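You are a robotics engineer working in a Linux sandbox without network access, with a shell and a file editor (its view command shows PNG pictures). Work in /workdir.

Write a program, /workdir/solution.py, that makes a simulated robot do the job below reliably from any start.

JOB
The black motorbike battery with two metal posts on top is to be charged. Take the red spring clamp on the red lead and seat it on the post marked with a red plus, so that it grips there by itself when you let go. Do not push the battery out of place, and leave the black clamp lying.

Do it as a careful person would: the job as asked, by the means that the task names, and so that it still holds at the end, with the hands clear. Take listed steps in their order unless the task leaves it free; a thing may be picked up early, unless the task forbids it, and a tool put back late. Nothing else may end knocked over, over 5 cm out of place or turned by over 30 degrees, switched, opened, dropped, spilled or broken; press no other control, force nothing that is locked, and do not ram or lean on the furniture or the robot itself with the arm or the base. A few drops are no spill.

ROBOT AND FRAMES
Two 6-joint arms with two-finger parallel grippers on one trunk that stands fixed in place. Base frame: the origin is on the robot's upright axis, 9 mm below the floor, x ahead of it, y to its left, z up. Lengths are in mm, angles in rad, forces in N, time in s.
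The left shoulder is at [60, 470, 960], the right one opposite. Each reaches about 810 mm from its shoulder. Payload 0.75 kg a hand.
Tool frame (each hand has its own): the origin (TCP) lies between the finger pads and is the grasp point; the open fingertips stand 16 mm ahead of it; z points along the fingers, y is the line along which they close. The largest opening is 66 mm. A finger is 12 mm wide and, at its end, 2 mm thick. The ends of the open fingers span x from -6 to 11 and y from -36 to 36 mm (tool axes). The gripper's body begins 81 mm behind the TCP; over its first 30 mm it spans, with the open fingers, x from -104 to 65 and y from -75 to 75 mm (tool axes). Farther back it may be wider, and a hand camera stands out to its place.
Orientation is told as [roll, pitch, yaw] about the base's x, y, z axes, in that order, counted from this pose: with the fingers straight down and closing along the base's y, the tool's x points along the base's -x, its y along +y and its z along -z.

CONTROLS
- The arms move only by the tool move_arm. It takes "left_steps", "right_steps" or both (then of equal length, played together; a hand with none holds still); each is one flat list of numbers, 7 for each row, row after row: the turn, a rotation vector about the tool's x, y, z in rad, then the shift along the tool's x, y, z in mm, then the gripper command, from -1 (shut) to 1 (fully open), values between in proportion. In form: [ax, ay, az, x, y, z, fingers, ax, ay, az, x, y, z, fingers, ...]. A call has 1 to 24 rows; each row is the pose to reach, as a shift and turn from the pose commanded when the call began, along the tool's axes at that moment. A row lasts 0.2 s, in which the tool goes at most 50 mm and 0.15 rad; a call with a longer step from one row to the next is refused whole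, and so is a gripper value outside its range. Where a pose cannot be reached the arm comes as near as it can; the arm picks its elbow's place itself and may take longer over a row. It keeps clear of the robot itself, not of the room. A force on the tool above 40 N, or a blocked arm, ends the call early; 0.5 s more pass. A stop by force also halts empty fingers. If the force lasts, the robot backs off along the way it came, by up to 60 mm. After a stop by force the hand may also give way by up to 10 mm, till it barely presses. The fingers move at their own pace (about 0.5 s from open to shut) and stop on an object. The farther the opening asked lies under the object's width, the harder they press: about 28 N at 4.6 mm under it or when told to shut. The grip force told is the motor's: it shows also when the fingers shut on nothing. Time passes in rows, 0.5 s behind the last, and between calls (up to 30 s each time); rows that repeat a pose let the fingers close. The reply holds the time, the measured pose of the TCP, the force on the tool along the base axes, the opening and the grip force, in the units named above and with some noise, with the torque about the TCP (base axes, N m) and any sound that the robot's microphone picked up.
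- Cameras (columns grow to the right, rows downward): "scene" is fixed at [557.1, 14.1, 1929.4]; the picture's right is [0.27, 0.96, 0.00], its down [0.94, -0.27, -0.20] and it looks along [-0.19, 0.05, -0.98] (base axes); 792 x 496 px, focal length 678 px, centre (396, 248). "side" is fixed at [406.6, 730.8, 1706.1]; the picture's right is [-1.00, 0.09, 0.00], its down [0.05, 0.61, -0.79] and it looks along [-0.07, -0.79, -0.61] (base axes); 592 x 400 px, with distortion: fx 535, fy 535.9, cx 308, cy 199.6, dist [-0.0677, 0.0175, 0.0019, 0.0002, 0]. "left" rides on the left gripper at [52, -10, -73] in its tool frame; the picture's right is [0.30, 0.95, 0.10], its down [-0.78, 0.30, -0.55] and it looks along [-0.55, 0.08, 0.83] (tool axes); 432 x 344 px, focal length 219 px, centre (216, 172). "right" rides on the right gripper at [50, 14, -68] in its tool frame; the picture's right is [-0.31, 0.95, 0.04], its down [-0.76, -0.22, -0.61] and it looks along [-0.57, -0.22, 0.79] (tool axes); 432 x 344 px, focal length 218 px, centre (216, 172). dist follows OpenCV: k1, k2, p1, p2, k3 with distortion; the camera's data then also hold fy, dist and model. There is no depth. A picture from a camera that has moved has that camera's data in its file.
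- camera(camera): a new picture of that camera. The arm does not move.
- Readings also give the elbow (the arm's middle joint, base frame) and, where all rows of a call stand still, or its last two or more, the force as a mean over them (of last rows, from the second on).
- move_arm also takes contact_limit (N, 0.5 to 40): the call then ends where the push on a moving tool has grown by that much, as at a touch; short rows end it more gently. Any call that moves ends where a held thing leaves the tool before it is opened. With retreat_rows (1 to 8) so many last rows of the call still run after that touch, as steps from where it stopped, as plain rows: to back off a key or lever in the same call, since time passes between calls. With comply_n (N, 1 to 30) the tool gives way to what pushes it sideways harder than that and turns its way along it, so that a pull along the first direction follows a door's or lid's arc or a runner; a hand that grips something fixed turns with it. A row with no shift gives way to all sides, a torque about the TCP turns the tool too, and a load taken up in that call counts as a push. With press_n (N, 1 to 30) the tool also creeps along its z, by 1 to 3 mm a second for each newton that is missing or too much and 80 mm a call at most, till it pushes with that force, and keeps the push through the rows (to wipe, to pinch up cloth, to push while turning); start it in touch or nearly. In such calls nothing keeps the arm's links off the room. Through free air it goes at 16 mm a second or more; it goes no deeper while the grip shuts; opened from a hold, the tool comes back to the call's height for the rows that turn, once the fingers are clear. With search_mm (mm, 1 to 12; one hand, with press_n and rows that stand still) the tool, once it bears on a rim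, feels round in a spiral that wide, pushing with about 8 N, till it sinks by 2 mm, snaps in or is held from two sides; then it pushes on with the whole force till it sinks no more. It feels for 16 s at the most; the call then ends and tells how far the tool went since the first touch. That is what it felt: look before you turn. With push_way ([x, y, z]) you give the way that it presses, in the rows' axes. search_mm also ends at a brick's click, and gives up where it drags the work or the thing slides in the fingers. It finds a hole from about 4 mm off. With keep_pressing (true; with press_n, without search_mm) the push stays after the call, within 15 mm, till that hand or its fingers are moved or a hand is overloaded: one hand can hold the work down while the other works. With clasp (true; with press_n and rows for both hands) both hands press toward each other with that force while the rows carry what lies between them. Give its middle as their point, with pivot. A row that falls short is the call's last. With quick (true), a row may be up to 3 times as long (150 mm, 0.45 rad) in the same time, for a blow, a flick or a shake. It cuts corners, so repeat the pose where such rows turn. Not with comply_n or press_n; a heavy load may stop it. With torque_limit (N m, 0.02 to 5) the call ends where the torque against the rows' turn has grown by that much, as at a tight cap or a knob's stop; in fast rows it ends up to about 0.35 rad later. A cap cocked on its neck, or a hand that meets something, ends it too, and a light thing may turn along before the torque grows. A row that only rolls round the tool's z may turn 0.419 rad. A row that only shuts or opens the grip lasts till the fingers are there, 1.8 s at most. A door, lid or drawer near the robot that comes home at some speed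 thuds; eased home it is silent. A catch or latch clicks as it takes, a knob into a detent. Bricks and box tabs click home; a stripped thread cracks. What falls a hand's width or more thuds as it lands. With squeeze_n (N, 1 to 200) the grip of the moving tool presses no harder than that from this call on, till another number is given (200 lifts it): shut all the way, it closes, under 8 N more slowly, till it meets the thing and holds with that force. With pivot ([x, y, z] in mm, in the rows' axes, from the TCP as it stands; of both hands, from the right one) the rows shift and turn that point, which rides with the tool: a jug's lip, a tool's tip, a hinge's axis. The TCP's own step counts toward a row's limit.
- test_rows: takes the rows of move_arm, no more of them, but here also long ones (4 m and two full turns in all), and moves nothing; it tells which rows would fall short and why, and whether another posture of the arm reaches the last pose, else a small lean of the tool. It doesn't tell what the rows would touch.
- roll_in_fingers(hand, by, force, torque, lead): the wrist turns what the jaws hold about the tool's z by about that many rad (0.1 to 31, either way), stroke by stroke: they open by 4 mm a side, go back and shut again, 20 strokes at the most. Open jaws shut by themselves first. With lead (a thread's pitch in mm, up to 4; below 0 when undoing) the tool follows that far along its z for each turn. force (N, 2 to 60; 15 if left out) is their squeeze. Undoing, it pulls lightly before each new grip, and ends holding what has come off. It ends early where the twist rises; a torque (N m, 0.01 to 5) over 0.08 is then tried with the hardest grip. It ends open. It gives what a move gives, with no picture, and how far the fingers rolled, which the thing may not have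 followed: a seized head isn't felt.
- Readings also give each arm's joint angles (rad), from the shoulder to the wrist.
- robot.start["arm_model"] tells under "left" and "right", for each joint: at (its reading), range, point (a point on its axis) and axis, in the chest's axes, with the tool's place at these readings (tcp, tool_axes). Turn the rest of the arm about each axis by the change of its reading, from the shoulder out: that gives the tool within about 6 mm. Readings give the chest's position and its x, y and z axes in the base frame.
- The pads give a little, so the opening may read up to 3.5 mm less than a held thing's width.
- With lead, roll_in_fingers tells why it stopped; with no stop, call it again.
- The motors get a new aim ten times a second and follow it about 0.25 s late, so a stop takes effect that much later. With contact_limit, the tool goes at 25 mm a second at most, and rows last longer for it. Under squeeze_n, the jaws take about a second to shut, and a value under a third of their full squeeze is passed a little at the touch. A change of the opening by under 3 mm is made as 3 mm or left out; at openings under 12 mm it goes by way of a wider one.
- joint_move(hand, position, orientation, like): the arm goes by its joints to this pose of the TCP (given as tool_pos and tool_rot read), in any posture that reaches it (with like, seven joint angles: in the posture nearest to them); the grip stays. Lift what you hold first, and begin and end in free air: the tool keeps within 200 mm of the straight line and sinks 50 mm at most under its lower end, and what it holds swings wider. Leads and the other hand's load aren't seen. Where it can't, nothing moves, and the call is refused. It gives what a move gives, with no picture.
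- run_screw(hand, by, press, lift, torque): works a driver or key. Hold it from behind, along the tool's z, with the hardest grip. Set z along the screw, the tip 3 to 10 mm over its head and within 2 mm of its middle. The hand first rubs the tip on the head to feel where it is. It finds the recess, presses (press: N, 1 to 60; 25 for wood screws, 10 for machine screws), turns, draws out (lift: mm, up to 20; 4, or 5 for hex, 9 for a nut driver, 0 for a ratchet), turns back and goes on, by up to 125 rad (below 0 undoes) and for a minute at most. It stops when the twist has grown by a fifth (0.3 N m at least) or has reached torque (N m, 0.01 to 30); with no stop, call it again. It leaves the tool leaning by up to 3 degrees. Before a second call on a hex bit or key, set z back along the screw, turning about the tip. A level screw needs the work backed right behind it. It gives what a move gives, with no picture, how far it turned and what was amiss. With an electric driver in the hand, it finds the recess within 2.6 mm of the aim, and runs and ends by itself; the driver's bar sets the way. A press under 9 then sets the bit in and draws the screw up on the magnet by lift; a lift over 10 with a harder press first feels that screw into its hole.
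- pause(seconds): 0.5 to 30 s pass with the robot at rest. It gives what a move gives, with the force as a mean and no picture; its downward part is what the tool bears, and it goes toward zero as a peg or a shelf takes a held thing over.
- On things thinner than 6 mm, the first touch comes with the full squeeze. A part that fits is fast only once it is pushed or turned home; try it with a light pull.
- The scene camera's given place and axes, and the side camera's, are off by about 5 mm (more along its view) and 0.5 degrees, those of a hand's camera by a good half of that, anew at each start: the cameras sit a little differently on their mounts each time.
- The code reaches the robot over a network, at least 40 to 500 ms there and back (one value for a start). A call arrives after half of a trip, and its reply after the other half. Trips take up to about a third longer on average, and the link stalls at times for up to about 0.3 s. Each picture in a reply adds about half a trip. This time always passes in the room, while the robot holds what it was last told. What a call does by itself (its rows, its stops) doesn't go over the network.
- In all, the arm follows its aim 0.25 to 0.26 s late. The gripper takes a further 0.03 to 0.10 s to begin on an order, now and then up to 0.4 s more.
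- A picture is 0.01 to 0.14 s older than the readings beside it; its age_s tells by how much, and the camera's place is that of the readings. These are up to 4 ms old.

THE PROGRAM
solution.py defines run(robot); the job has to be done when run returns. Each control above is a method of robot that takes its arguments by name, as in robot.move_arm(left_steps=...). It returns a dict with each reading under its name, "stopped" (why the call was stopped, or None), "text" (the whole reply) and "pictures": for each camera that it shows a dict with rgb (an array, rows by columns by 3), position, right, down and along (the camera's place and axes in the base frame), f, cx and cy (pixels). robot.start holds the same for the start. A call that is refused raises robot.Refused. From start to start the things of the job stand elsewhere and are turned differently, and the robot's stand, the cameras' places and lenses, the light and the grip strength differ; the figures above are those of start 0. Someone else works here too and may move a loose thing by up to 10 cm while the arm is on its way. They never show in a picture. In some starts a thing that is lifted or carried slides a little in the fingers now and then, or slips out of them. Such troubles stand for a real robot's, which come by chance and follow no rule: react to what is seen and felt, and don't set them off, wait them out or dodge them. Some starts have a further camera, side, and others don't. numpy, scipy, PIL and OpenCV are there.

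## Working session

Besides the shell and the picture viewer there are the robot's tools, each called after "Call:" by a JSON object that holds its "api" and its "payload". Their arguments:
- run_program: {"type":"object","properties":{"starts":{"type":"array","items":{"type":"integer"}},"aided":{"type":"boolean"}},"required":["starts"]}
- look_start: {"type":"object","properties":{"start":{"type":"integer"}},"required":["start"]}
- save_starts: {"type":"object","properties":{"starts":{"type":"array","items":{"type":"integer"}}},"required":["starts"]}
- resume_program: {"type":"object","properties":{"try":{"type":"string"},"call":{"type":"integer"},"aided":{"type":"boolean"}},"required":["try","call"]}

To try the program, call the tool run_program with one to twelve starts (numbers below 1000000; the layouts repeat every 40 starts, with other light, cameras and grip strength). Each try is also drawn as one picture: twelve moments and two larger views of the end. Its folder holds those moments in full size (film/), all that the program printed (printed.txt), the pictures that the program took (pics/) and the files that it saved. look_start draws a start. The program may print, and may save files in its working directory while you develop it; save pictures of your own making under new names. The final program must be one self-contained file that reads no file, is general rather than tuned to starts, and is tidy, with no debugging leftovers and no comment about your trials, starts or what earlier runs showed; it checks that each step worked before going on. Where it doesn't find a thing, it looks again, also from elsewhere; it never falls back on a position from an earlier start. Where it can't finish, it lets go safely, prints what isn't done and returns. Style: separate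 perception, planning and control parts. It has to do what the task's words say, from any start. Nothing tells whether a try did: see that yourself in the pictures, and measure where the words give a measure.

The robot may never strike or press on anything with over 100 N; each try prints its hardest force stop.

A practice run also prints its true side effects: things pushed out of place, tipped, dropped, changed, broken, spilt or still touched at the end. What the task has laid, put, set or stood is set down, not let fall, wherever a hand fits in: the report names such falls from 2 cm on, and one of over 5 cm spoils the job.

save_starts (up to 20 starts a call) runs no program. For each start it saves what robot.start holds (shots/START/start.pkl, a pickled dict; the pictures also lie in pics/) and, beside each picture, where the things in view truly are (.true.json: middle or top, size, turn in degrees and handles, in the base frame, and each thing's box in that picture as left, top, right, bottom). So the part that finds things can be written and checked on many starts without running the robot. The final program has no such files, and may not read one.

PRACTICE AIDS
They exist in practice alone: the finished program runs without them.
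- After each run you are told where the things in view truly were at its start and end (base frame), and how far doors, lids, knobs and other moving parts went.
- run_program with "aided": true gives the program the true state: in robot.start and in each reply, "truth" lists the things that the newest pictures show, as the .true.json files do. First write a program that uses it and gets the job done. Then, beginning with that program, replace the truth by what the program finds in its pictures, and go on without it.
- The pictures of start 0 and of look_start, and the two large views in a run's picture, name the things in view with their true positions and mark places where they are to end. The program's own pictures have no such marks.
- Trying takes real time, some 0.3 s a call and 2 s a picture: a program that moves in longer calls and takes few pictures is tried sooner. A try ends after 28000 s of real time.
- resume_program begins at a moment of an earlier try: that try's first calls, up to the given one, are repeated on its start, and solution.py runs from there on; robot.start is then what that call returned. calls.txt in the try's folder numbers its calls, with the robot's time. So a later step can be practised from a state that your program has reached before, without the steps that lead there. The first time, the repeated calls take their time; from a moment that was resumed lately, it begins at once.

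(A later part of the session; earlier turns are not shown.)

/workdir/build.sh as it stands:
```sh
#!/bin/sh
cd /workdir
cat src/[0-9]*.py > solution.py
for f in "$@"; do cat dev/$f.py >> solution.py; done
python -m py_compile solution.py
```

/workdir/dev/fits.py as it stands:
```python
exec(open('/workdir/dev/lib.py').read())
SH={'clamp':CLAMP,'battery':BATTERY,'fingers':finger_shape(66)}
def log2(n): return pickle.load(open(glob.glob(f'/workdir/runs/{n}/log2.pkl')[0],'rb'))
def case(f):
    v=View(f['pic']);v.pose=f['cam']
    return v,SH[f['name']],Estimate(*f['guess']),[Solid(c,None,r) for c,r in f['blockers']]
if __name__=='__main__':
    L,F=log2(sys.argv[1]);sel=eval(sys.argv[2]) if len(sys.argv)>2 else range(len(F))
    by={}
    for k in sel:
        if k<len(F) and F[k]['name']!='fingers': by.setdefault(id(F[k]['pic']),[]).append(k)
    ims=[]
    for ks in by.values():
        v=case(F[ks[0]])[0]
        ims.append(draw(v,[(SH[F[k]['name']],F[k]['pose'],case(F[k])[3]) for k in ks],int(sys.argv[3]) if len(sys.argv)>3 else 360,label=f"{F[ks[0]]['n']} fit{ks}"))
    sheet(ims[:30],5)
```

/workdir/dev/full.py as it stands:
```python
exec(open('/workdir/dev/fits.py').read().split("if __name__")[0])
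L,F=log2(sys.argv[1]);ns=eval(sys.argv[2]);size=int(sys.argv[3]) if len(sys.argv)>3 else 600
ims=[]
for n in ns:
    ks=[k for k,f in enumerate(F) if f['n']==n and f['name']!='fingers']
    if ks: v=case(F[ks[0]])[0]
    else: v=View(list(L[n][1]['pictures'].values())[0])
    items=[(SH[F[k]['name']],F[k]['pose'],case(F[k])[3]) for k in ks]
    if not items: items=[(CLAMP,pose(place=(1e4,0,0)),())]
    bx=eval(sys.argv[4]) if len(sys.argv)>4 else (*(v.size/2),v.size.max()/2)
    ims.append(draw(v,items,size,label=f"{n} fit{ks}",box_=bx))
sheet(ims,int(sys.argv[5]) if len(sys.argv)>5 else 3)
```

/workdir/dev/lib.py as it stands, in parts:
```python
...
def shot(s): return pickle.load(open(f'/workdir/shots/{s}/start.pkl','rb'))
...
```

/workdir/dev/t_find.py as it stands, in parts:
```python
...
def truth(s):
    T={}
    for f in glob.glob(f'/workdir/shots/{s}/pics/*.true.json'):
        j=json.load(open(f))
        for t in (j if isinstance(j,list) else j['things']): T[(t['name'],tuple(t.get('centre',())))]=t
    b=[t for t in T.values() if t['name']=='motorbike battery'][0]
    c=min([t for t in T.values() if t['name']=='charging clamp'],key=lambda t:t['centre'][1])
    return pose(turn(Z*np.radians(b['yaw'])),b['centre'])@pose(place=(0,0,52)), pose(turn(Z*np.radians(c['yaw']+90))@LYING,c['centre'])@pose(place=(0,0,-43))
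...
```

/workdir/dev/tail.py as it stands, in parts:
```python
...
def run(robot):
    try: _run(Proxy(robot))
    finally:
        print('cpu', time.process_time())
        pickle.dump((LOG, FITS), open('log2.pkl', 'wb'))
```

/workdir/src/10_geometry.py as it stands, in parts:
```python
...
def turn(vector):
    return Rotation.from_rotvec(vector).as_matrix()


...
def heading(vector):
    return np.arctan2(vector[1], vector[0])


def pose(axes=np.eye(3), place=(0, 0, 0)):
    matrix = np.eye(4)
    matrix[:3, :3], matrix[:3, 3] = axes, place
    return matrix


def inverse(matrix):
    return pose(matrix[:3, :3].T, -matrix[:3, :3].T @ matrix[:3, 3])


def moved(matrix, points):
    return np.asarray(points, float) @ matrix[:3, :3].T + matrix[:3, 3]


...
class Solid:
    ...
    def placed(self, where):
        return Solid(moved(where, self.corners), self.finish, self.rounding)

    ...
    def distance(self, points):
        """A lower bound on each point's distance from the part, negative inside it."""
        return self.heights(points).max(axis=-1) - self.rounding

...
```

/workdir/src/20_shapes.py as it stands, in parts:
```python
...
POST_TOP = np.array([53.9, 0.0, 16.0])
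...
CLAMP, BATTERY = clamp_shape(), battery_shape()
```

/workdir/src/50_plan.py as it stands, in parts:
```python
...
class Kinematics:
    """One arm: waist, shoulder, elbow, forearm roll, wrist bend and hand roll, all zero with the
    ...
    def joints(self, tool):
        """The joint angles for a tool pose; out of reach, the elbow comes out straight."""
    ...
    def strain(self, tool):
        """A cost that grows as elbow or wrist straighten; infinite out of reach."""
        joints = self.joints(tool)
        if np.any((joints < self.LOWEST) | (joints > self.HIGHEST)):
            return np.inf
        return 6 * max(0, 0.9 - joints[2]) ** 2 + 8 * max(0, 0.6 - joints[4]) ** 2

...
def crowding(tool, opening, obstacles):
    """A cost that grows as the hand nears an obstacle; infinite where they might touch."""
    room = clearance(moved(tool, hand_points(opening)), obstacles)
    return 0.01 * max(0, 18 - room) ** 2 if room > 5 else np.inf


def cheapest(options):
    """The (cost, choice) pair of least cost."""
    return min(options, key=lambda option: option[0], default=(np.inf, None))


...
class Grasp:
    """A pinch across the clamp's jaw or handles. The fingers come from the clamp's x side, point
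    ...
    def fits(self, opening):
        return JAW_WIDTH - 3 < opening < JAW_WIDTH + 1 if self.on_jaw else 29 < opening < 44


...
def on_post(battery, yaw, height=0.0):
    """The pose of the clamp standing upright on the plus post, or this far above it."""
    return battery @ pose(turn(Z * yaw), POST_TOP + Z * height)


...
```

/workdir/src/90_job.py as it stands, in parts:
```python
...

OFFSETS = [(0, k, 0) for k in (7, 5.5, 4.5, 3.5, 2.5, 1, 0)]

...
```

```bash
cd /workdir && grep -E "hover|seat miss|seat cost|AT|RESULT|Setback|held tip|battery \[|Grasp|cam left \(\[4[0-9.]*, -?[0-9.]*, 1" runs/016_start2/printed.txt | cut -c1-170
```

```text
      fit2 battery [ 476.1   10.1 1011.8] d [ 1.5 -0.3 11.7] [-0.2 -0.6 -1.4] S [1.   0.72 1.   1.  ]
[('left', np.float64(0.08301352740362855), Grasp(on_jaw=True, tilt=np.float64(0.22499999999999998), lean=np.float64(0.0))), ('right', inf, None)]
held tip [-8.54  0.07  5.7 ] [ 0.   -0.23  0.03] 0.8358069676501956
Setback: the left arm: stopped in row 6 (left hand): the held thing left the tool; the commanded pose is now the measured one
      fit12 battery [ 476.1   10.1 1011.8] d [ 1.5 -0.3 11.7] [-0.2 -0.6 -1.4] S [1.   0.72 1.   1.  ]
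[('left', np.float64(0.573082030773697), Grasp(on_jaw=True, tilt=np.float64(0.22499999999999998), lean=np.float64(-0.2))), ('right', inf, None)]
held tip [-1.18  0.62  5.01] [-0.01 -0.32 -0.01] 0.7966705458516068
33 cam left ([414.0, 117.0, 1065.0], -81.0, 98) ([487.0, 5.0, 954.0], -174.0, 0)
held tip [-2.74  0.49  5.49] [-0.   -0.18 -0.07] 0.7421038569212727
seat cost 0.1993779017264904 6.021385919380437
35 cam left ([412.0, 7.0, 1150.0], -101.0, 33) ([487.0, 5.0, 954.0], -174.0, 0)
held tip [-1.22  0.22  4.99] [-0.01 -0.17 -0.03] 0.8284396862412551
      fit26 battery [ 474.3   -0.6 1002.7] d [-10.6   2.1  -9.1] [ 0.9 -3.2 -2.6] S [0.91 0.95 1.   1.  ]
      fit27 battery [ 502.    25.7 1010.2] d [-2.4  0.4 -1.7] [ 0.4 -1.1 -2.4] S [0.18 0.29 0.3  0.55]
hover 27.150577803816063
37 cam left ([408.0, -5.0, 1113.0], -102.0, 23) ([487.0, 5.0, 954.0], -174.0, 0)
held tip [-1.08  0.29  5.56] [-0.01 -0.12 -0.01] 0.8017703237829024
      fit29 battery [478.    5.7 996.7] d [-4.5 -6.  -5.6] [-0.2  0.   0.6] S [0.67 1.   1.   1.  ]
39 cam left ([425.0, -4.0, 1098.0], -101.0, 8) ([487.0, 5.0, 954.0], -174.0, 0)
held tip [-1.21  0.24  7.61] [-0.01 -0.07 -0.01] 0.630164795796513
      fit31 battery [483.1  12.5 994.1] d [-5.8 -6.3 -2.2] [-0.  -0.1  0.9] S [0.76 0.93 1.   0.83]
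41 cam left ([430.0, -4.0, 1091.0], -100.0, 3) ([487.0, 5.0, 954.0], -174.0, 0)
held tip [-1.93  0.17  7.81] [-0.01 -0.08 -0.01] 0.6903422409751524
      fit33 battery [484.5  14.4 993.8] d [-1.6 -1.8 -0.2] [-0.2 -0.1  0.1] S [0.97 0.91 0.67 0.17]
seat miss [ 1.34  3.7  25.04] battery axis [0.06 0.01 1.  ]
AT [0.34 6.58 4.33]
43 cam left ([431.0, -8.0, 1067.0], -101.0, 5) ([487.0, 5.0, 954.0], -174.0, 0)
RESULT (0, 7, 0) 18.0 [-7.31 18.27 29.41] 
47 cam left ([427.0, -8.0, 1065.0], -100.0, 1) ([487.0, 5.0, 954.0], -174.0, 0)
AT [-0.2   6.09  4.04]
50 cam left ([429.0, -7.0, 1068.0], -100.0, 1) ([487.0, 5.0, 954.0], -174.0, 0)
RESULT (0, 5.5, 0) 20.222094465592146 [-2.47 -1.79 33.27] 
55 cam left ([428.0, -7.0, 1065.0], -100.0, 1) ([487.0, 5.0, 954.0], -174.0, 0)
AT [-0.33  4.35  4.13]
58 cam left ([429.0, -5.0, 1068.0], -100.0, 1) ([487.0, 5.0, 954.0], -174.0, 0)
RESULT (0, 4.5, 0) 21.26070340147772 [-2.45  2.75 34.96] 
63 cam left ([428.0, -5.0, 1065.0], -100.0, 0) ([487.0, 5.0, 954.0], -174.0, 0)
AT [-0.07  3.38  4.13]
66 cam left ([429.0, -4.0, 1069.0], -100.0, 0) ([487.0, 5.0, 954.0], -174.0, 0)
RESULT (0, 3.5, 0) 21.125227486590646 [-1.74 -2.07 34.65] 
71 cam left ([428.0, -5.0, 1065.0], -100.0, 1) ([487.0, 5.0, 954.0], -174.0, 0)
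AT [-0.26  2.74  5.43]
77 cam left ([430.0, -4.0, 1066.0], -100.0, 4) ([487.0, 5.0, 954.0], -174.0, 0)
RESULT (0, 2.5, 0) 18.0 [-1.66 -0.95 34.27] 
81 cam left ([428.0, -3.0, 1065.0], -100.0, 0) ([487.0, 5.0, 954.0], -174.0, 0)
AT [0.16 0.68 4.73]
84 cam left ([429.0, -1.0, 1066.0], -100.0, 1) ([487.0, 5.0, 954.0], -174.0, 0)
RESULT (0, 1, 0) 17.999386685842005 [-2.18  5.4  34.79] 
88 cam left ([428.0, -1.0, 1065.0], -100.0, 0) ([487.0, 5.0, 954.0], -174.0, 0)
AT [-0.31 -0.2   4.73]
93 cam left ([430.0, -1.0, 1066.0], -100.0, 2) ([487.0, 5.0, 954.0], -174.0, 0)
RESULT (0, 0, 0) 16.370587440265428 [-3.48  8.32 32.52] 
97 cam left ([428.0, 0.0, 1065.0], -100.0, 0) ([487.0, 5.0, 954.0], -174.0, 0)
Setback: the clamp did not snap on
```

```bash
cd /workdir && grep -nE "^(2[4-9]|3[0-3]) |fit(19|2[0-4]) |miss" runs/016_start2/printed.txt | cut -c1-170 | tail -22; python dev/full.py 016_start2 "[29,31,33,35,39,41]" 620 "(232,160,150)"
```

```text
26:miss [-0.41  0.72 -0.7 ]
50:      fit19 clamp [367.6 101.4 904.1] d [-0.9 -4.7  2.2] [ 0.7 -1.  -2. ] S [0.97 0.93]
51:miss [ 73.55   6.71 -11.09]
52:24 l pick_up>settle 51.9 [382.2, 105.3, 938.5] e,w 1.09 1.415 F [3.2, -1.8, 7.6] gap 41.9  
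53:25 cam left ([487.0, 5.0, 954.0], -174.0, 0)
54:      fit20 clamp [369.7 104.4 903. ] d [-0.8 -2.8  2.5] [ 0.7  0.8 -1.8] S [0.98 0.91]
55:miss [25.41  4.91 -4.58]
56:26 l pick_up>settle 54.5 [383.6, 109.4, 911.9] e,w 1.19 1.293 F [-1.3, 3.3, 4.9] gap 41.9  
57:27 cam left ([487.0, 5.0, 954.0], -174.0, 0)
58:      fit21 clamp [371.2 106.6 903.1] d [ 0.4 -1.9  1.8] [ 0.3  0.2 -0.1] S [0.98 0.94]
59:miss [-0.93  1.66 -1.83]
60:28 l pick_up>settle 57.7 [385.3, 111.7, 913.6] e,w 1.19 1.299 F [3.5, -2.1, 6.3] gap 41.9  
61:29 cam left ([487.0, 5.0, 954.0], -174.0, 0)
62:      fit22 clamp [371.1 106.  902.9] d [-0.2  0.6 -0.2] [ 0.   0.1 -0.1] S [0.98 0.93]
63:miss [ 0.98 -0.53 -0.01]
64:30 l attempt>pick_up>set_opening 59.5 [383.9, 111.2, 912.6] e,w 1.19 1.297 F [1.02, -0.33, 5.18] gap 21.2  
65:31 cam left ([487.0, 5.0, 954.0], -174.0, 0)
66:      fit23 clamp [371.1 106.2 899.7] d [-2.2 -0.5  1.5] [  0.7   5.2 -10.5] S [0.77 0.86]
68:32 l seat>travel 63.3 [381.7, 112.9, 1086.3] e,w 0.7 1.792 F [-18.33, 14.65, -12.27] gap 21.1  
69:33 cam left ([414.0, 117.0, 1065.0], -81.0, 98) ([487.0, 5.0, 954.0], -174.0, 0)
70:      fit24 clamp [ 368.8  108.3 1076. ] d [ 2.3  0.3 -0.1] [-0.7 -7.6  3.6] S [0.81 0.67]
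95:seat miss [ 1.34  3.7  25.04] battery axis [0.06 0.01 1.  ]
```

View /tmp/a.png

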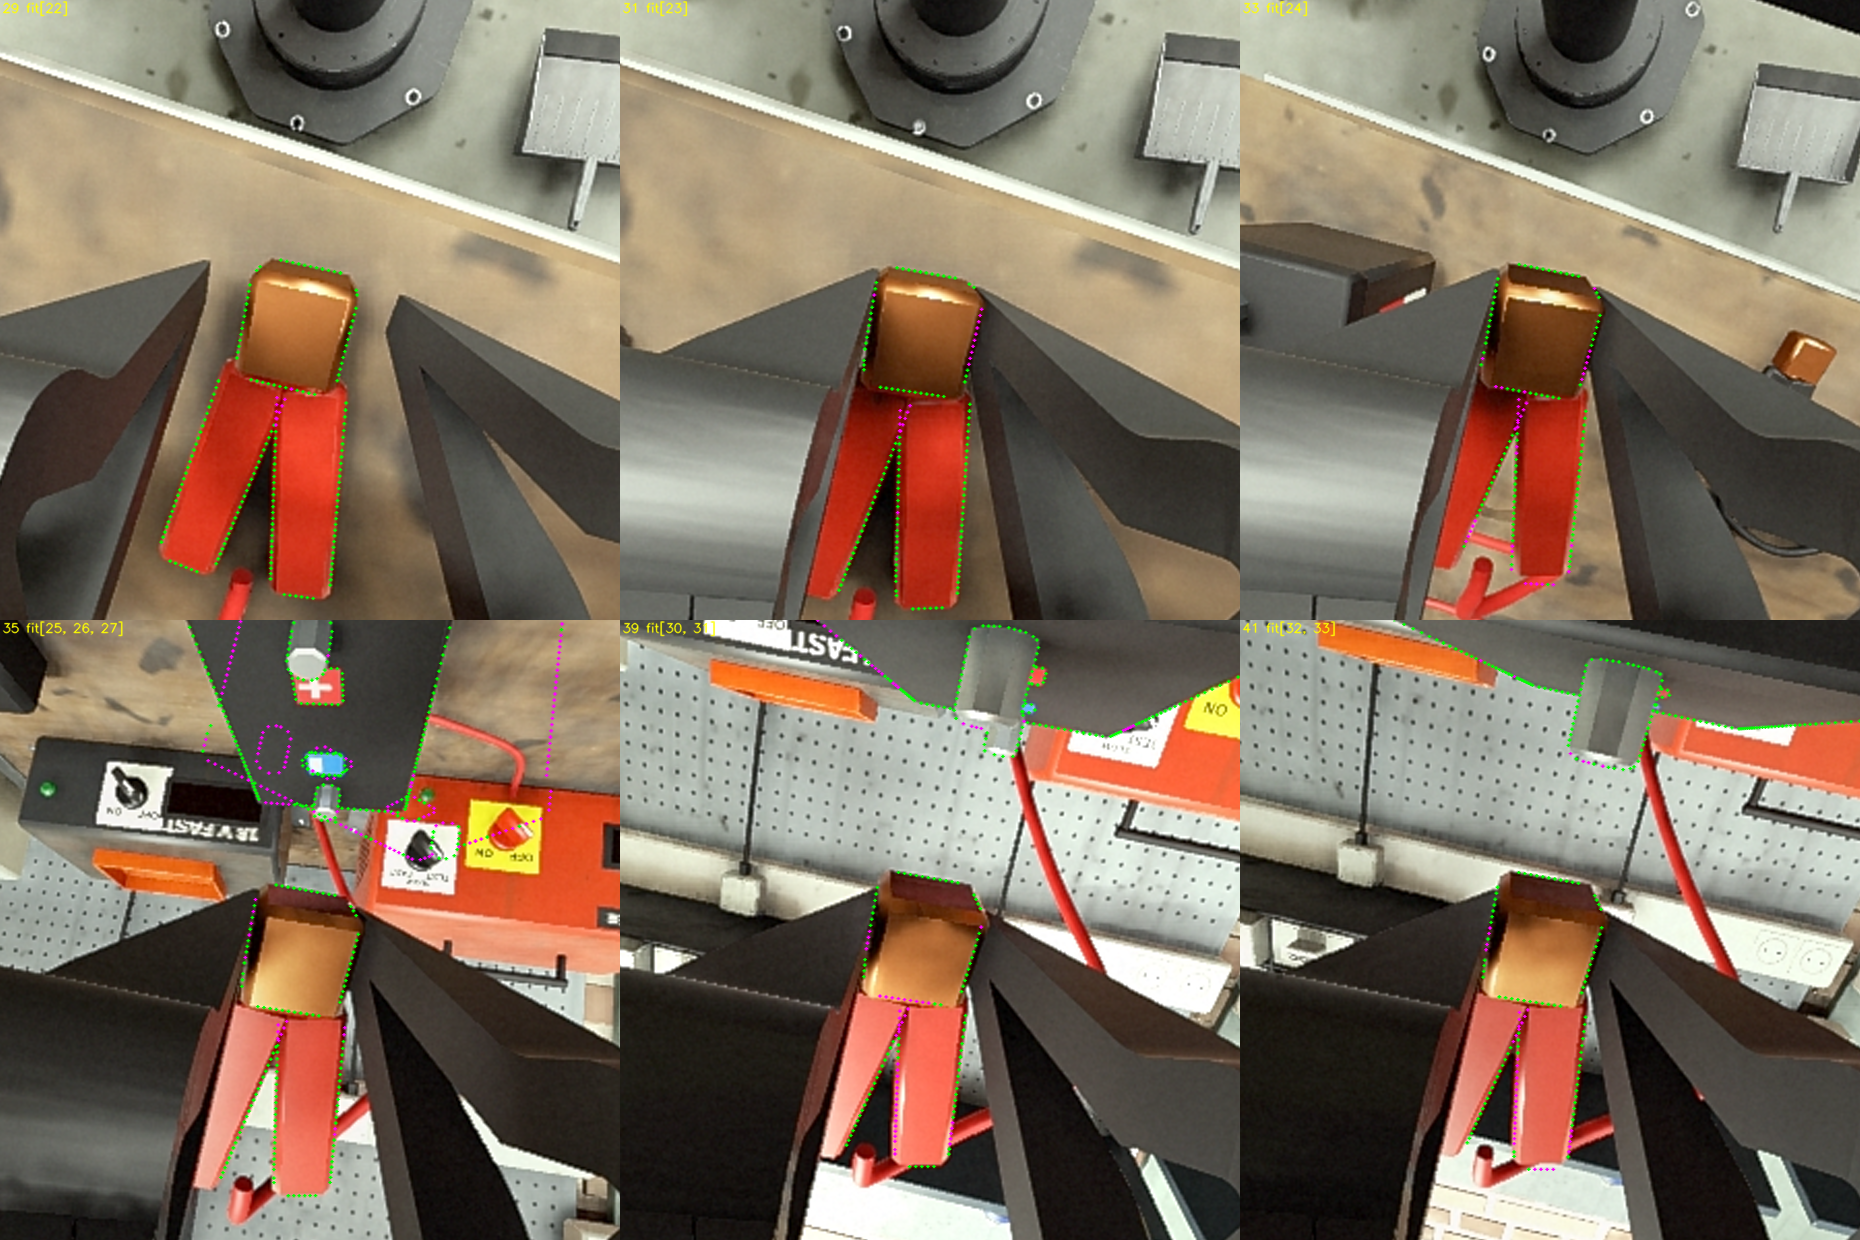

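```bash
cd /workdir/dev && cat > t_flip.py <<'E'
__name__='x';exec(open('t_find.py').read())
FL=pose(turn(Z*np.pi))
for s in range(20):
    d=shot(s);B,C=truth(s);obs=placed(BATTERY,B);obs2=placed([p for p in BATTERY if p.distance(POST_TOP)>2],B)
    for h in ('left','right'):
        k=Kinematics(d,h);row=[]
        for tilt in (0,.15,.3,.45):
            o=[]
            for lean in np.linspace(-.4,.4,9):
                g=Grasp(True,tilt,lean);T=C@g.pose@FL
                c=k.strain(T)+10*lean**2
                if c<np.inf:o.append((c+crowding(T,42,obs),(lean,k.joints(T))))
            c,g=cheapest(o)
            if c<np.inf:
                H=inverse(Grasp(True,tilt).pose@FL);o=[]
                for yaw in np.arange(72)*np.pi/36:
                    T=on_post(B,yaw)@inverse(H);c2=2*k.strain(T);j=k.joints(T)
                    if c2<np.inf and abs(j[3]+j[5]-g[1][3]-g[1][5])<np.pi: o.append((c2+crowding(T,22,obs2)+.1*j[4],T))
                c2,T=cheapest(o)
                row.append(f't{tilt} l{g[0]:.1f} {c:.1f}+{c2:.1f}'+(f' e{k.joints(T)[2]:.1f} w{k.joints(T)[4]:.1f} h{heading(T[:3,2])*57.3:.0f}' if T is not None else ''))
        if row: print(s,h[0],moved(B,POST_TOP)[:2].round(),' | '.join(row))
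E
python t_flip.py
```

```text
0 l [528. -85.] t0 l0.0 0.1+0.7 e1.0 w0.5 h-35 | t0.15 l-0.1 0.2+0.2 e0.8 w0.6 h-25 | t0.3 l-0.2 0.6+0.5 e0.8 w0.5 h-30 | t0.45 l-0.3 1.3+0.9 e0.6 w0.5 h-35
0 r [528. -85.] t0 l0.3 1.5+1.1 e1.0 w1.4 h-20 | t0.15 l0.4 2.1+0.3 e1.2 w1.1 h-5 | t0.3 l0.4 3.3+0.1 e1.3 w0.8 h5
1 r [ 488. -648.] t0 l0.0 0.0+inf e0.9 w2.1 h-122 | t0.15 l0.0 0.0+1.3 e2.2 w0.7 h-32 | t0.3 l0.0 0.0+0.4 e0.8 w2.1 h-127 | t0.45 l0.0 0.0+0.3 e0.9 w1.9 h-122
2 l [433.  -1.] t0 l0.0 0.0+0.2 e1.2 w1.3 h1 | t0.15 l0.0 0.0+0.1 e1.4 w0.9 h-14 | t0.3 l0.0 0.0+0.1 e1.4 w0.7 h-24 | t0.45 l0.0 0.0+0.1 e1.3 w0.6 h-24
3 l [425. -83.] t0 l0.0 0.0+0.1 e1.2 w0.9 h-26 | t0.15 l0.0 0.0+0.1 e1.3 w0.6 h-36 | t0.3 l0.0 0.0+0.1 e1.2 w0.6 h-31 | t0.45 l0.0 0.0+0.1 e1.1 w0.6 h-31
3 r [425. -83.] t0 l0.4 3.0+0.2 e1.3 w1.5 h-16
4 l [402. -57.] t0 l0.0 0.0+0.4 e1.6 w0.6 h-49 | t0.15 l0.0 0.1+0.1 e1.4 w0.6 h-34 | t0.3 l-0.1 0.3+0.1 e1.3 w0.7 h-29 | t0.45 l-0.2 0.7+0.1 e1.2 w0.7 h-29
5 l [531.  39.] t0 l0.0 0.0+inf e1.5 w0.7 h-33 | t0.15 l0.0 0.0+inf e1.5 w0.4 h-38 | t0.3 l0.0 0.0+inf e1.4 w0.4 h-28 | t0.45 l-0.2 0.5+inf e1.3 w0.4 h-28
6 l [427.  75.] t0 l-0.3 1.0+0.5 e1.9 w0.8 h-40 | t0.15 l-0.4 1.6+0.1 e1.9 w0.7 h-30 | t0.3 l-0.4 1.8+0.1 e1.8 w0.6 h-25 | t0.45 l-0.4 1.8+0.1 e1.6 w0.6 h-20
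7 l [430. -65.] t0 l0.0 0.0+inf e1.5 w0.6 h-47 | t0.15 l0.0 0.0+2.0 e1.4 w0.4 h-47 | t0.3 l0.0 0.0+inf e1.3 w0.3 h-42 | t0.45 l0.0 0.0+1.6 e1.2 w0.4 h-42
8 l [419.  69.] t0 l0.0 0.0+0.5 e1.8 w1.0 h-19 | t0.15 l-0.2 0.6+0.1 e1.9 w0.6 h-39 | t0.3 l-0.2 0.7+0.1 e1.7 w0.6 h-24 | t0.45 l-0.3 0.9+0.1 e1.6 w0.7 h-19
9 l [563.  90.] t0 l0.0 0.0+inf e1.6 w0.6 h-31 | t0.15 l0.0 0.0+0.5 e1.5 w0.5 h-21 | t0.3 l0.0 0.0+0.2 e1.4 w0.5 h-16 | t0.45 l0.0 0.0+0.2 e1.2 w0.6 h-11
10 l [ 501. -120.] t0 l-0.1 0.4+3.4 e0.5 w0.9 h-17 | t0.15 l-0.2 1.1+0.7 e0.8 w0.5 h-32 | t0.3 l-0.4 2.3+0.8 e0.7 w0.5 h-32
11 l [ 426. -177.] t0 l0.0 0.0+0.9 e0.7 w0.7 h-35 | t0.15 l-0.1 0.2+0.6 e0.8 w0.5 h-40 | t0.3 l-0.2 0.7+1.0 e0.6 w0.5 h-40 | t0.45 l-0.3 1.5+1.6 e0.6 w0.5 h-50
12 l [425. -91.] t0 l0.0 0.0+0.4 e1.4 w0.6 h-47 | t0.15 l0.0 0.0+0.1 e1.1 w0.7 h-27 | t0.3 l0.0 0.0+0.1 e1.1 w0.6 h-32 | t0.45 l0.0 0.0+0.1 e1.0 w0.6 h-32
12 r [425. -91.] t0 l0.3 1.1+0.5 e1.7 w1.2 h8 | t0.15 l0.3 1.6+0.1 e2.0 w0.6 h38 | t0.3 l0.4 2.2+0.1 e1.8 w0.6 h23 | t0.45 l0.4 3.4+0.1 e1.7 w0.6 h18
13 l [392. -61.] t0 l0.0 0.1+0.1 e1.4 w0.9 h-27 | t0.15 l-0.2 0.5+0.1 e1.5 w0.6 h-37 | t0.3 l-0.4 1.9+0.1 e1.3 w0.6 h-32 | t0.45 l-0.4 3.1+0.1 e1.2 w0.6 h-32
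13 r [392. -61.] t0 l0.0 1.5+0.2 e1.2 w1.6 h-17
14 l [355. -55.] t0 l0.0 0.0+0.2 e1.4 w1.1 h-22 | t0.15 l0.0 0.0+0.1 e1.5 w0.7 h-37 | t0.3 l0.0 0.0+0.1 e1.5 w0.6 h-37 | t0.45 l0.0 0.0+0.1 e1.3 w0.7 h-32
15 l [535.   9.] t0 l0.0 0.0+inf e1.4 w0.6 h-37 | t0.15 l0.0 0.0+inf e1.4 w0.4 h-37 | t0.3 l0.0 0.0+inf e1.2 w0.4 h-27 | t0.45 l0.0 0.0+inf e1.2 w0.3 h-32
16 l [473.  92.] t0 l0.0 0.0+0.5 e1.8 w0.8 h-28 | t0.15 l0.0 0.0+0.1 e1.8 w0.6 h-28 | t0.3 l0.0 0.0+0.1 e1.6 w0.6 h-18 | t0.45 l0.0 0.0+0.1 e1.5 w0.7 h-13
17 l [449. -21.] t0 l-0.3 1.4+inf e1.6 w0.7 h-44 | t0.15 l-0.3 1.5+inf e1.5 w0.5 h-44 | t0.3 l-0.3 1.4+inf e1.5 w0.3 h-39 | t0.45 l-0.3 1.4+inf e1.3 w0.4 h-34
18 l [543. -99.] t0 l-0.1 0.2+inf e0.9 w0.3 h-46 | t0.15 l-0.2 0.7+3.0 e0.5 w0.7 h-21 | t0.3 l-0.3 1.5+4.5 e0.3 w0.8 h-21 | t0.45 l-0.4 2.9+inf e0.5 w0.5 h-41
19 r [ 612. -608.] t0 l0.2 0.5+inf e0.5 w1.8 h-98 | t0.15 l0.2 0.9+1.4 e1.8 w0.5 h-23 | t0.3 l0.3 1.4+2.0 e1.7 w0.3 h-23 | t0.45 l0.4 2.1+1.9 e1.6 w0.3 h-28
```

```bash
cd /workdir && python - <<'E'
import pickle
L,F=pickle.load(open('runs/016_start2/log2.pkl','rb'))
for t in L[41][1]['truth']:
    if 'clamp' in t['name'] or 'motor' in t['name']: print(t)
s=open('src/90_job.py').read()
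s=s.replace("OFFSETS = [(0, k, 0) for k in (7, 5.5, 4.5, 3.5, 2.5, 1, 0)]","OFFSETS = [(k, 0, 0) for k in (5, 3.5, 2, 0.5, -1, -2.5, -4, -5.5)]")
open('src/90_job.py','w').write(s)
s=open('dev/tail.py').read()
s=s.replace("""        print('cpu', time.process_time())
""","""        print('cpu', time.process_time())
        print(' ' * 4000)
""")
open('dev/tail.py','w').write(s)
E
./build.sh tail
```

```text
{'name': 'charging clamp', 'centre': [430.0, -4.0, 1091.0], 'size': [48.0, 18.0, 86.0], 'yaw': -100.0, 'tilt': 3, 'foot_top_z': [1047.0, 1135.0]}
{'name': 'motorbike battery', 'centre': [487.0, 5.0, 954.0], 'size': [150.0, 87.0, 136.0], 'yaw': -174.0, 'tilt': 0, 'foot_top_z': [886.0, 1022.0]}
{'name': 'charging clamp', 'centre': [420.0, 262.0, 894.0], 'size': [48.0, 18.0, 86.0], 'yaw': -90.0, 'tilt': 94, 'foot_top_z': [882.0, 906.0]}
```

Call:
{"api": "run_program", "payload": {"starts": [2,5,7,14], "aided": true}}

```text
start 2: the program ran to its end; ended at 268 s after 121 calls; force stops 0; side effects: none; picture: runs/017_start2/film.png
truly, at the start (base frame, mm): charging clamp middle [419.0, 142.0, 894.0], turned -90.0 degrees; motorbike battery middle [487.0, 5.0, 954.0], turned -174.0 degrees; charging clamp middle [420.0, 262.0, 894.0], turned -90.0 degrees; clean spark plug middle [466.0, -519.0, 895.0], turned 45.0 degrees; battery pack middle [442.0, -259.0, 912.0], turned -86.0 degrees; sooty spark plug middle [545.0, -560.0, 895.0], turned 20.0 degrees; black charging lead middle [577.0, 340.0, 890.0]; battery pack middle [571.0, -272.0, 912.0], turned -89.0 degrees; red charging lead middle [623.0, 91.0, 890.0]; spark plug tester switch middle [689.0, -545.0, 943.0], turned to 0.0 degrees (shut 0.0, open 90.0)
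truly, at the end (base frame, mm): charging clamp middle [334.0, 315.0, 555.0], turned 8.0 degrees; motorbike battery middle [487.0, 5.0, 954.0], turned -174.0 degrees; clean spark plug middle [466.0, -519.0, 895.0], turned 45.0 degrees; battery pack middle [442.0, -259.0, 912.0], turned -86.0 degrees; sooty spark plug middle [545.0, -560.0, 895.0], turned 20.0 degrees; charging clamp middle [419.0, 261.0, 894.0], turned -92.0 degrees; hand brush middle [454.0, 781.0, 925.0], turned -95.0 degrees; black charging lead middle [576.0, 340.0, 890.0]; battery pack middle [571.0, -272.0, 912.0], turned -89.0 degrees; red charging lead middle [447.0, 278.0, 830.0]; spark plug tester switch middle [689.0, -545.0, 943.0], turned to 0.0 degrees (shut 0.0, open 90.0)
truly, parts that move: spark plug tester switch turns from 0 (shut) to 90 (open) degrees: 0 at the start, 0 to 0 on the way, 0 at the end; charger mode dial turns from 0 (shut) to 90 (open) degrees: 0 at the start, 0 to 0 on the way, 0 at the end; battery charger switch turns from 0 (shut) to 90 (open) degrees: 0 at the start, 0 to 0 on the way, 0 at the end; electrics bench first drawer slides from 0 (shut) to 440 (open) mm: 0 at the start, 0 to 0 on the way, 0 at the end; electrics bench second drawer slides from 0 (shut) to 440 (open) mm: 0 at the start, 0 to 0 on the way, 0 at the end; tool pack charger switch turns from 0 (shut) to 90 (open) degrees: 0 at the start, 0 to 0 on the way, 0 at the end; electrics bench third drawer slides from 0 (shut) to 440 (open) mm: 0 at the start, 0 to 0 on the way, 0 at the end

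start 5: the program ran to its end; ended at 200 s after 85 calls; force stops 0; side effects: none; picture: runs/017_start5/film.png
truly, at the start (base frame, mm): charging clamp middle [377.0, 196.0, 884.0], turned -91.0 degrees; motorbike battery middle [480.0, 56.0, 948.0], turned -18.0 degrees; clean spark plug middle [435.0, -464.0, 886.0], turned -18.0 degrees; charging clamp middle [379.0, 316.0, 884.0], turned -91.0 degrees; sooty spark plug middle [496.0, -507.0, 886.0], turned 19.0 degrees; red charging lead middle [554.0, 147.0, 880.0]; black charging lead middle [502.0, 376.0, 880.0]; battery pack middle [393.0, -185.0, 903.0], turned -138.0 degrees; spark plug tester switch middle [640.0, -494.0, 934.0], turned to 0.0 degrees (shut 0.0, open 90.0); charger mode dial middle [652.0, 153.0, 962.0], turned to 0.0 degrees (shut 0.0, open 90.0); battery charger switch middle [653.0, 226.0, 934.0], turned to 0.0 degrees (shut 0.0, open 90.0); tail lamp bulb middle [450.0, -766.0, 888.0], turned -31.0 degrees; spark plug tester test button middle [642.0, -574.0, 917.0], slid to -0.0 (shut 0.0, open 5.0); battery pack middle [527.0, -196.0, 903.0], turned -83.0 degrees; spark plug tester hood middle [737.0, -471.0, 1053.0], turned to -0.0 degrees (shut 0.0, open 100.0)
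truly, at the end (base frame, mm): charging clamp middle [526.0, 42.0, 1061.0], turned 12.0 degrees; motorbike battery middle [479.0, 57.0, 948.0], turned -18.0 degrees; clean spark plug middle [435.0, -464.0, 886.0], turned -18.0 degrees; charging clamp middle [379.0, 316.0, 884.0], turned -91.0 degrees; sooty spark plug middle [496.0, -507.0, 886.0], turned 19.0 degrees; black charging lead middle [502.0, 376.0, 880.0]; battery pack middle [393.0, -185.0, 903.0], turned -138.0 degrees; spark plug tester switch middle [640.0, -494.0, 934.0], turned to 0.0 degrees (shut 0.0, open 90.0); hand brush middle [418.0, 835.0, 916.0], turned -96.0 degrees; tail lamp bulb middle [450.0, -766.0, 888.0], turned -31.0 degrees; spark plug tester test button middle [642.0, -574.0, 917.0], slid to -0.0 (shut 0.0, open 5.0); battery pack middle [527.0, -196.0, 903.0], turned -83.0 degrees; spark plug tester hood middle [737.0, -471.0, 1053.0], turned to -0.0 degrees (shut 0.0, open 100.0)
truly, parts that move: spark plug tester switch turns from 0 (shut) to 90 (open) degrees: 0 at the start, 0 to 0 on the way, 0 at the end; charger mode dial turns from 0 (shut) to 90 (open) degrees: 0 at the start, 0 to 0 on the way, 0 at the end; battery charger switch turns from 0 (shut) to 90 (open) degrees: 0 at the start, 0 to 0 on the way, 0 at the end; spark plug tester test button slides from 0 (shut) to 5 (open) mm: -0 at the start, -0 to -0 on the way, -0 at the end; spark plug tester hood turns from 0 (shut) to 100 (open) degrees: -0 at the start, -0 to -0 on the way, -0 at the end; electrics bench first drawer slides from 0 (shut) to 440 (open) mm: 0 at the start, 0 to 0 on the way, 0 at the end; electrics bench second drawer slides from 0 (shut) to 440 (open) mm: 0 at the start, 0 to 0 on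 the way, 0 at the end; electrics bench third drawer slides from 0 (shut) to 440 (open) mm: 0 at the start, 0 to 0 on the way, 0 at the end

start 7: the program ran to its end; ended at 81 s after 36 calls; force stops 0; side effects: none; picture: runs/017_start7/film.png
truly, at the start (base frame, mm): charging clamp middle [345.0, 166.0, 897.0], turned -93.0 degrees; motorbike battery middle [376.0, -63.0, 957.0], turned -2.0 degrees; battery pack middle [348.0, -226.0, 915.0], turned -81.0 degrees; charging clamp middle [350.0, 286.0, 897.0], turned -93.0 degrees; battery pack middle [477.0, -231.0, 915.0], turned -111.0 degrees; red charging lead middle [508.0, 123.0, 893.0]; charger mode dial middle [618.0, 115.0, 974.0], turned to 0.0 degrees (shut 0.0, open 90.0); tool pack charger switch middle [605.0, -162.0, 946.0], turned to 0.0 degrees (shut 0.0, open 90.0); black charging lead middle [486.0, 349.0, 893.0]; battery charger switch middle [622.0, 188.0, 946.0], turned to 0.0 degrees (shut 0.0, open 90.0); clean spark plug middle [412.0, -394.0, 898.0], turned 24.0 degrees
truly, at the end (base frame, mm): charging clamp middle [430.0, -64.0, 1069.0], turned -174.0 degrees; motorbike battery middle [376.0, -62.0, 957.0], turned -2.0 degrees; clean spark plug middle [412.0, -394.0, 898.0], turned 24.0 degrees; sooty spark plug middle [442.0, -540.0, 898.0], turned 17.0 degrees; charging clamp middle [350.0, 286.0, 897.0], turned -93.0 degrees; black charging lead middle [486.0, 349.0, 893.0]; battery pack middle [348.0, -226.0, 915.0], turned -81.0 degrees; spark plug tester switch middle [587.0, -531.0, 946.0], turned to 0.0 degrees (shut 0.0, open 90.0); battery pack middle [477.0, -231.0, 915.0], turned -111.0 degrees; spark plug tester hood middle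 [684.0, -511.0, 1066.0], turned to -0.0 degrees (shut 0.0, open 100.0); spark plug tester test button middle [586.0, -611.0, 929.0], slid to -0.0 (shut 0.0, open 5.0); tail lamp bulb middle [389.0, -797.0, 900.0], turned -33.0 degrees
truly, parts that move: charger mode dial turns from 0 (shut) to 90 (open) degrees: 0 at the start, 0 to 0 on the way, 0 at the end; tool pack charger switch turns from 0 (shut) to 90 (open) degrees: 0 at the start, 0 to 0 on the way, 0 at the end; battery charger switch turns from 0 (shut) to 90 (open) degrees: 0 at the start, 0 to 0 on the way, 0 at the end; spark plug tester switch turns from 0 (shut) to 90 (open) degrees: 0 at the start, 0 to 0 on the way, 0 at the end; spark plug tester hood turns from 0 (shut) to 100 (open) degrees: -0 at the start, -0 to -0 on the way, -0 at the end; spark plug tester test button slides from 0 (shut) to 5 (open) mm: -0 at the start, -0 to -0 on the way, -0 at the end; electrics bench first drawer slides from 0 (shut) to 440 (open) mm: 0 at the start, 0 to 0 on the way, 0 at the end; electrics bench second drawer slides from 0 (shut) to 440 (open) mm: 0 at the start, 0 to 0 on the way, 0 at the end

start 14: the program ran to its end; ended at 174 s after 66 calls; force stops 0; side effects: none; picture: runs/017_start14/film.png
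truly, at the start (base frame, mm): charging clamp middle [361.0, 168.0, 890.0], turned -84.0 degrees; motorbike battery middle [407.0, -71.0, 950.0], turned 163.0 degrees; battery pack middle [431.0, -229.0, 908.0], turned -87.0 degrees; charging clamp middle [349.0, 287.0, 890.0], turned -84.0 degrees; battery pack middle [559.0, -206.0, 908.0], turned -94.0 degrees; red charging lead middle [564.0, 127.0, 886.0]; black charging lead middle [455.0, 351.0, 886.0]; charger mode dial middle [640.0, 159.0, 967.0], turned to 0.0 degrees (shut 0.0, open 90.0); battery charger switch middle [632.0, 231.0, 940.0], turned to 0.0 degrees (shut 0.0, open 90.0); clean spark plug middle [476.0, -391.0, 892.0], turned 76.0 degrees
truly, at the end (base frame, mm): charging clamp middle [355.0, -56.0, 1062.0], turned -178.0 degrees; motorbike battery middle [407.0, -71.0, 950.0], turned 163.0 degrees; clean spark plug middle [476.0, -391.0, 892.0], turned 76.0 degrees; charging clamp middle [349.0, 287.0, 890.0], turned -84.0 degrees; black charging lead middle [455.0, 351.0, 886.0]; battery pack middle [431.0, -229.0, 908.0], turned -87.0 degrees; sooty spark plug middle [565.0, -515.0, 892.0], turned 26.0 degrees
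truly, parts that move: charger mode dial turns from 0 (shut) to 90 (open) degrees: 0 at the start, 0 to 0 on the way, 0 at the end; battery charger switch turns from 0 (shut) to 90 (open) degrees: 0 at the start, 0 to 0 on the way, 0 at the end; electrics bench first drawer slides from 0 (shut) to 440 (open) mm: 0 at the start, 0 to 0 on the way, 0 at the end; electrics bench second drawer slides from 0 (shut) to 440 (open) mm: 0 at the start, 0 to 0 on the way, 0 at the end; tool pack charger switch turns from 0 (shut) to 90 (open) degrees: 0 at the start, 0 to 0 on the way, 0 at the end; electrics bench third drawer slides from 0 (shut) to 440 (open) mm: 0 at the start, 0 to 0 on the way, 0 at the end
```

```bash
cd /workdir && cat > dev/seat.py <<'E'
exec(open('/workdir/dev/fits.py').read().split("if __name__")[0])
for run in sys.argv[1:]:
    L,F=log2(run);print('==',run)
    for line in open(f'/workdir/runs/{run}/printed.txt'):
        w=line.split()
        if len(w)>2 and w[1]=='cam':
            T=L[int(w[0])][1].get('truth',[]);b=[t for t in T if t['name'][:5]=='motor'];c=[t for t in T if t['name']=='charging clamp' and t['tilt']<12]
            if b and c:
                b,c=b[0],c[0];a=np.radians(b['yaw']);p=np.add(b['centre'],(54*np.cos(a),54*np.sin(a),111));a=np.radians(c['yaw']+90)
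                print('   ',w[0],'true(x to hand,y,z)',(turn(Z*(a+np.pi)).T@(c['centre']-p)).round(1),'tilt',c['tilt'],end=' ')
        elif w and w[0] in('AT','RESULT','Setback:') or line.startswith('seat miss'): print(line.strip()[:110])
        elif line.startswith('held tip'): held=line.strip()
        elif line.startswith('hover'): print(held[:50],line[:10])
    print()
E
python dev/seat.py 017_start2 017_start5 017_start7 017_start14 | grep -v " AT "
```

```text
== 017_start2
held tip [-6.34  0.25  5.86] [-0.01 -0.11 -0.01] 0 hover 31.8
    23 true(x to hand,y,z) [ 58.8 -65.7  40. ] tilt 3     25 true(x to hand,y,z) [ 52.6 -75.7  40. ] tilt 5 seat miss [-0.31  3.19 31.9 ] battery axis [-0.06  0.13  0.99]
AT [5.04 0.04 3.57]
    28 true(x to hand,y,z) [ 55.6 -68.7   7. ] tilt 5 RESULT (5, 0, 0) 27.121451054854074 [-5.33  6.09 33.84]
    39 true(x to hand,y,z) [ 56.9 -70.7   8. ] tilt 3 RESULT (3.5, 0, 0) 27.51180882019606 [ 2.87  3.36 34.06]
    49 true(x to hand,y,z) [ 56.9 -72.7  10. ] tilt 3 RESULT (2, 0, 0) 26.091248428348358 [-4.69  5.27 32.91]
    62 true(x to hand,y,z) [ 55.9 -72.7   9. ] tilt 3 RESULT (0.5, 0, 0) 25.910162705322552 [-8.4   6.24 31.51]
    75 true(x to hand,y,z) [ 56.  -74.7  10. ] tilt 4 RESULT (-1, 0, 0) 26.832634377940636 [-5.36  5.7  33.55]
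    85 true(x to hand,y,z) [ 54.6 -76.7   7. ] tilt 4 RESULT (-2.5, 0, 0) 26.22218794405519 [-5.77  5.31 33.06]
    95 true(x to hand,y,z) [ 56.  -78.7   8. ] tilt 3 RESULT (-4, 0, 0) 26.51530448243597 [-1.9   5.67 32.86]
    107 true(x to hand,y,z) [ 57.  -79.7   9. ] tilt 3 RESULT (-5.5, 0, 0) 26.639622006927695 [-4.07  4.71 34.12]
    113 true(x to hand,y,z) [ 55.1 -81.8 -16. ] tilt 0 Setback: the clamp did not snap on
    120 true(x to hand,y,z) [-313.2 -149.1 -509. ] tilt 5     121 true(x to hand,y,z) [-326.4  -54.4 -510. ] tilt 1 Setback: not found

== 017_start5
Setback: the battery is not where it was
held tip [-0.42  0.06  2.19] [-0.01 -0.44 -0.01] 0 hover 8

    41 true(x to hand,y,z) [-5.6 -4.4 15. ] tilt 6     43 true(x to hand,y,z) [-3.3 -2.7  7. ] tilt 4 seat miss [ 2.18 -1.22  5.49] battery axis [-0.04 -0.02  1.  ]
AT [5.36 0.52 3.68]
    45 true(x to hand,y,z) [-6.9 -5.   5. ] tilt 3 RESULT (5, 0, 0) 23.7121717778731 [-16.44  10.31  30.84]
    57 true(x to hand,y,z) [-8.1 -5.8  8. ] tilt 3 RESULT (3.5, 0, 0) 21.49837839594285 [-6.48  4.87 31.99]
    66 true(x to hand,y,z) [-4.5 -3.5  7. ] tilt 2 RESULT (2, 0, 0) 22.626403319982565 [ 1.45 -0.3  34.32]
    77 true(x to hand,y,z) [-2.6 -3.9  7. ] tilt 2 RESULT (0.5, 0, 0) 12.0 [-2.43  1.42 18.79] snap
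    80 true(x to hand,y,z) [-1.6 -4.1  2. ] tilt 2 
== 017_start7
held tip [-8.43 -0.32  5.79] [-0.   -0.22 -0.05] 0 hover 23.5
    24 true(x to hand,y,z) [-4.6  7.3 33. ] tilt 4     26 true(x to hand,y,z) [-5.1  0.6 25. ] tilt 2 seat miss [-0.98 -0.15 23.94] battery axis [0.04 0.05 1.  ]
AT [ 4.96 -0.23  3.36]
    29 true(x to hand,y,z) [1.  0.9 5. ] tilt 1 RESULT (5, 0, 0) 6.0 [-0.17 -2.6  10.31] snap
    31 true(x to hand,y,z) [-1.1  0.1  1. ] tilt 0 
== 017_start14
held tip [-7.73  0.52  6.61] [-0.01 -0.21 -0.1 ] 0 hover 22.4
    24 true(x to hand,y,z) [ 1.7  6.3 29. ] tilt 4     26 true(x to hand,y,z) [-2.6  2.5 21. ] tilt 1 seat miss [-1.66  2.42 19.53] battery axis [0.07 0.06 1.  ]
AT [5.61 0.3  4.92]
    31 true(x to hand,y,z) [5.4 2.  6. ] tilt 1 RESULT (5, 0, 0) 21.32700984744951 [-7.55  8.37 32.14]
    39 true(x to hand,y,z) [4.3 1.1 7. ] tilt 0 RESULT (3.5, 0, 0) 21.913541489610214 [-7.4   7.32 33.39]
    47 true(x to hand,y,z) [1.3 1.3 8. ] tilt 0 RESULT (2, 0, 0) 21.542701414542954 [-5.99  7.34 32.74]
    57 true(x to hand,y,z) [1.3 1.3 8. ] tilt 0 RESULT (0.5, 0, 0) 18.0 [-4.41 -1.03 25.19] snap
    61 true(x to hand,y,z) [-0.8  0.4  1. ] tilt 0 
```

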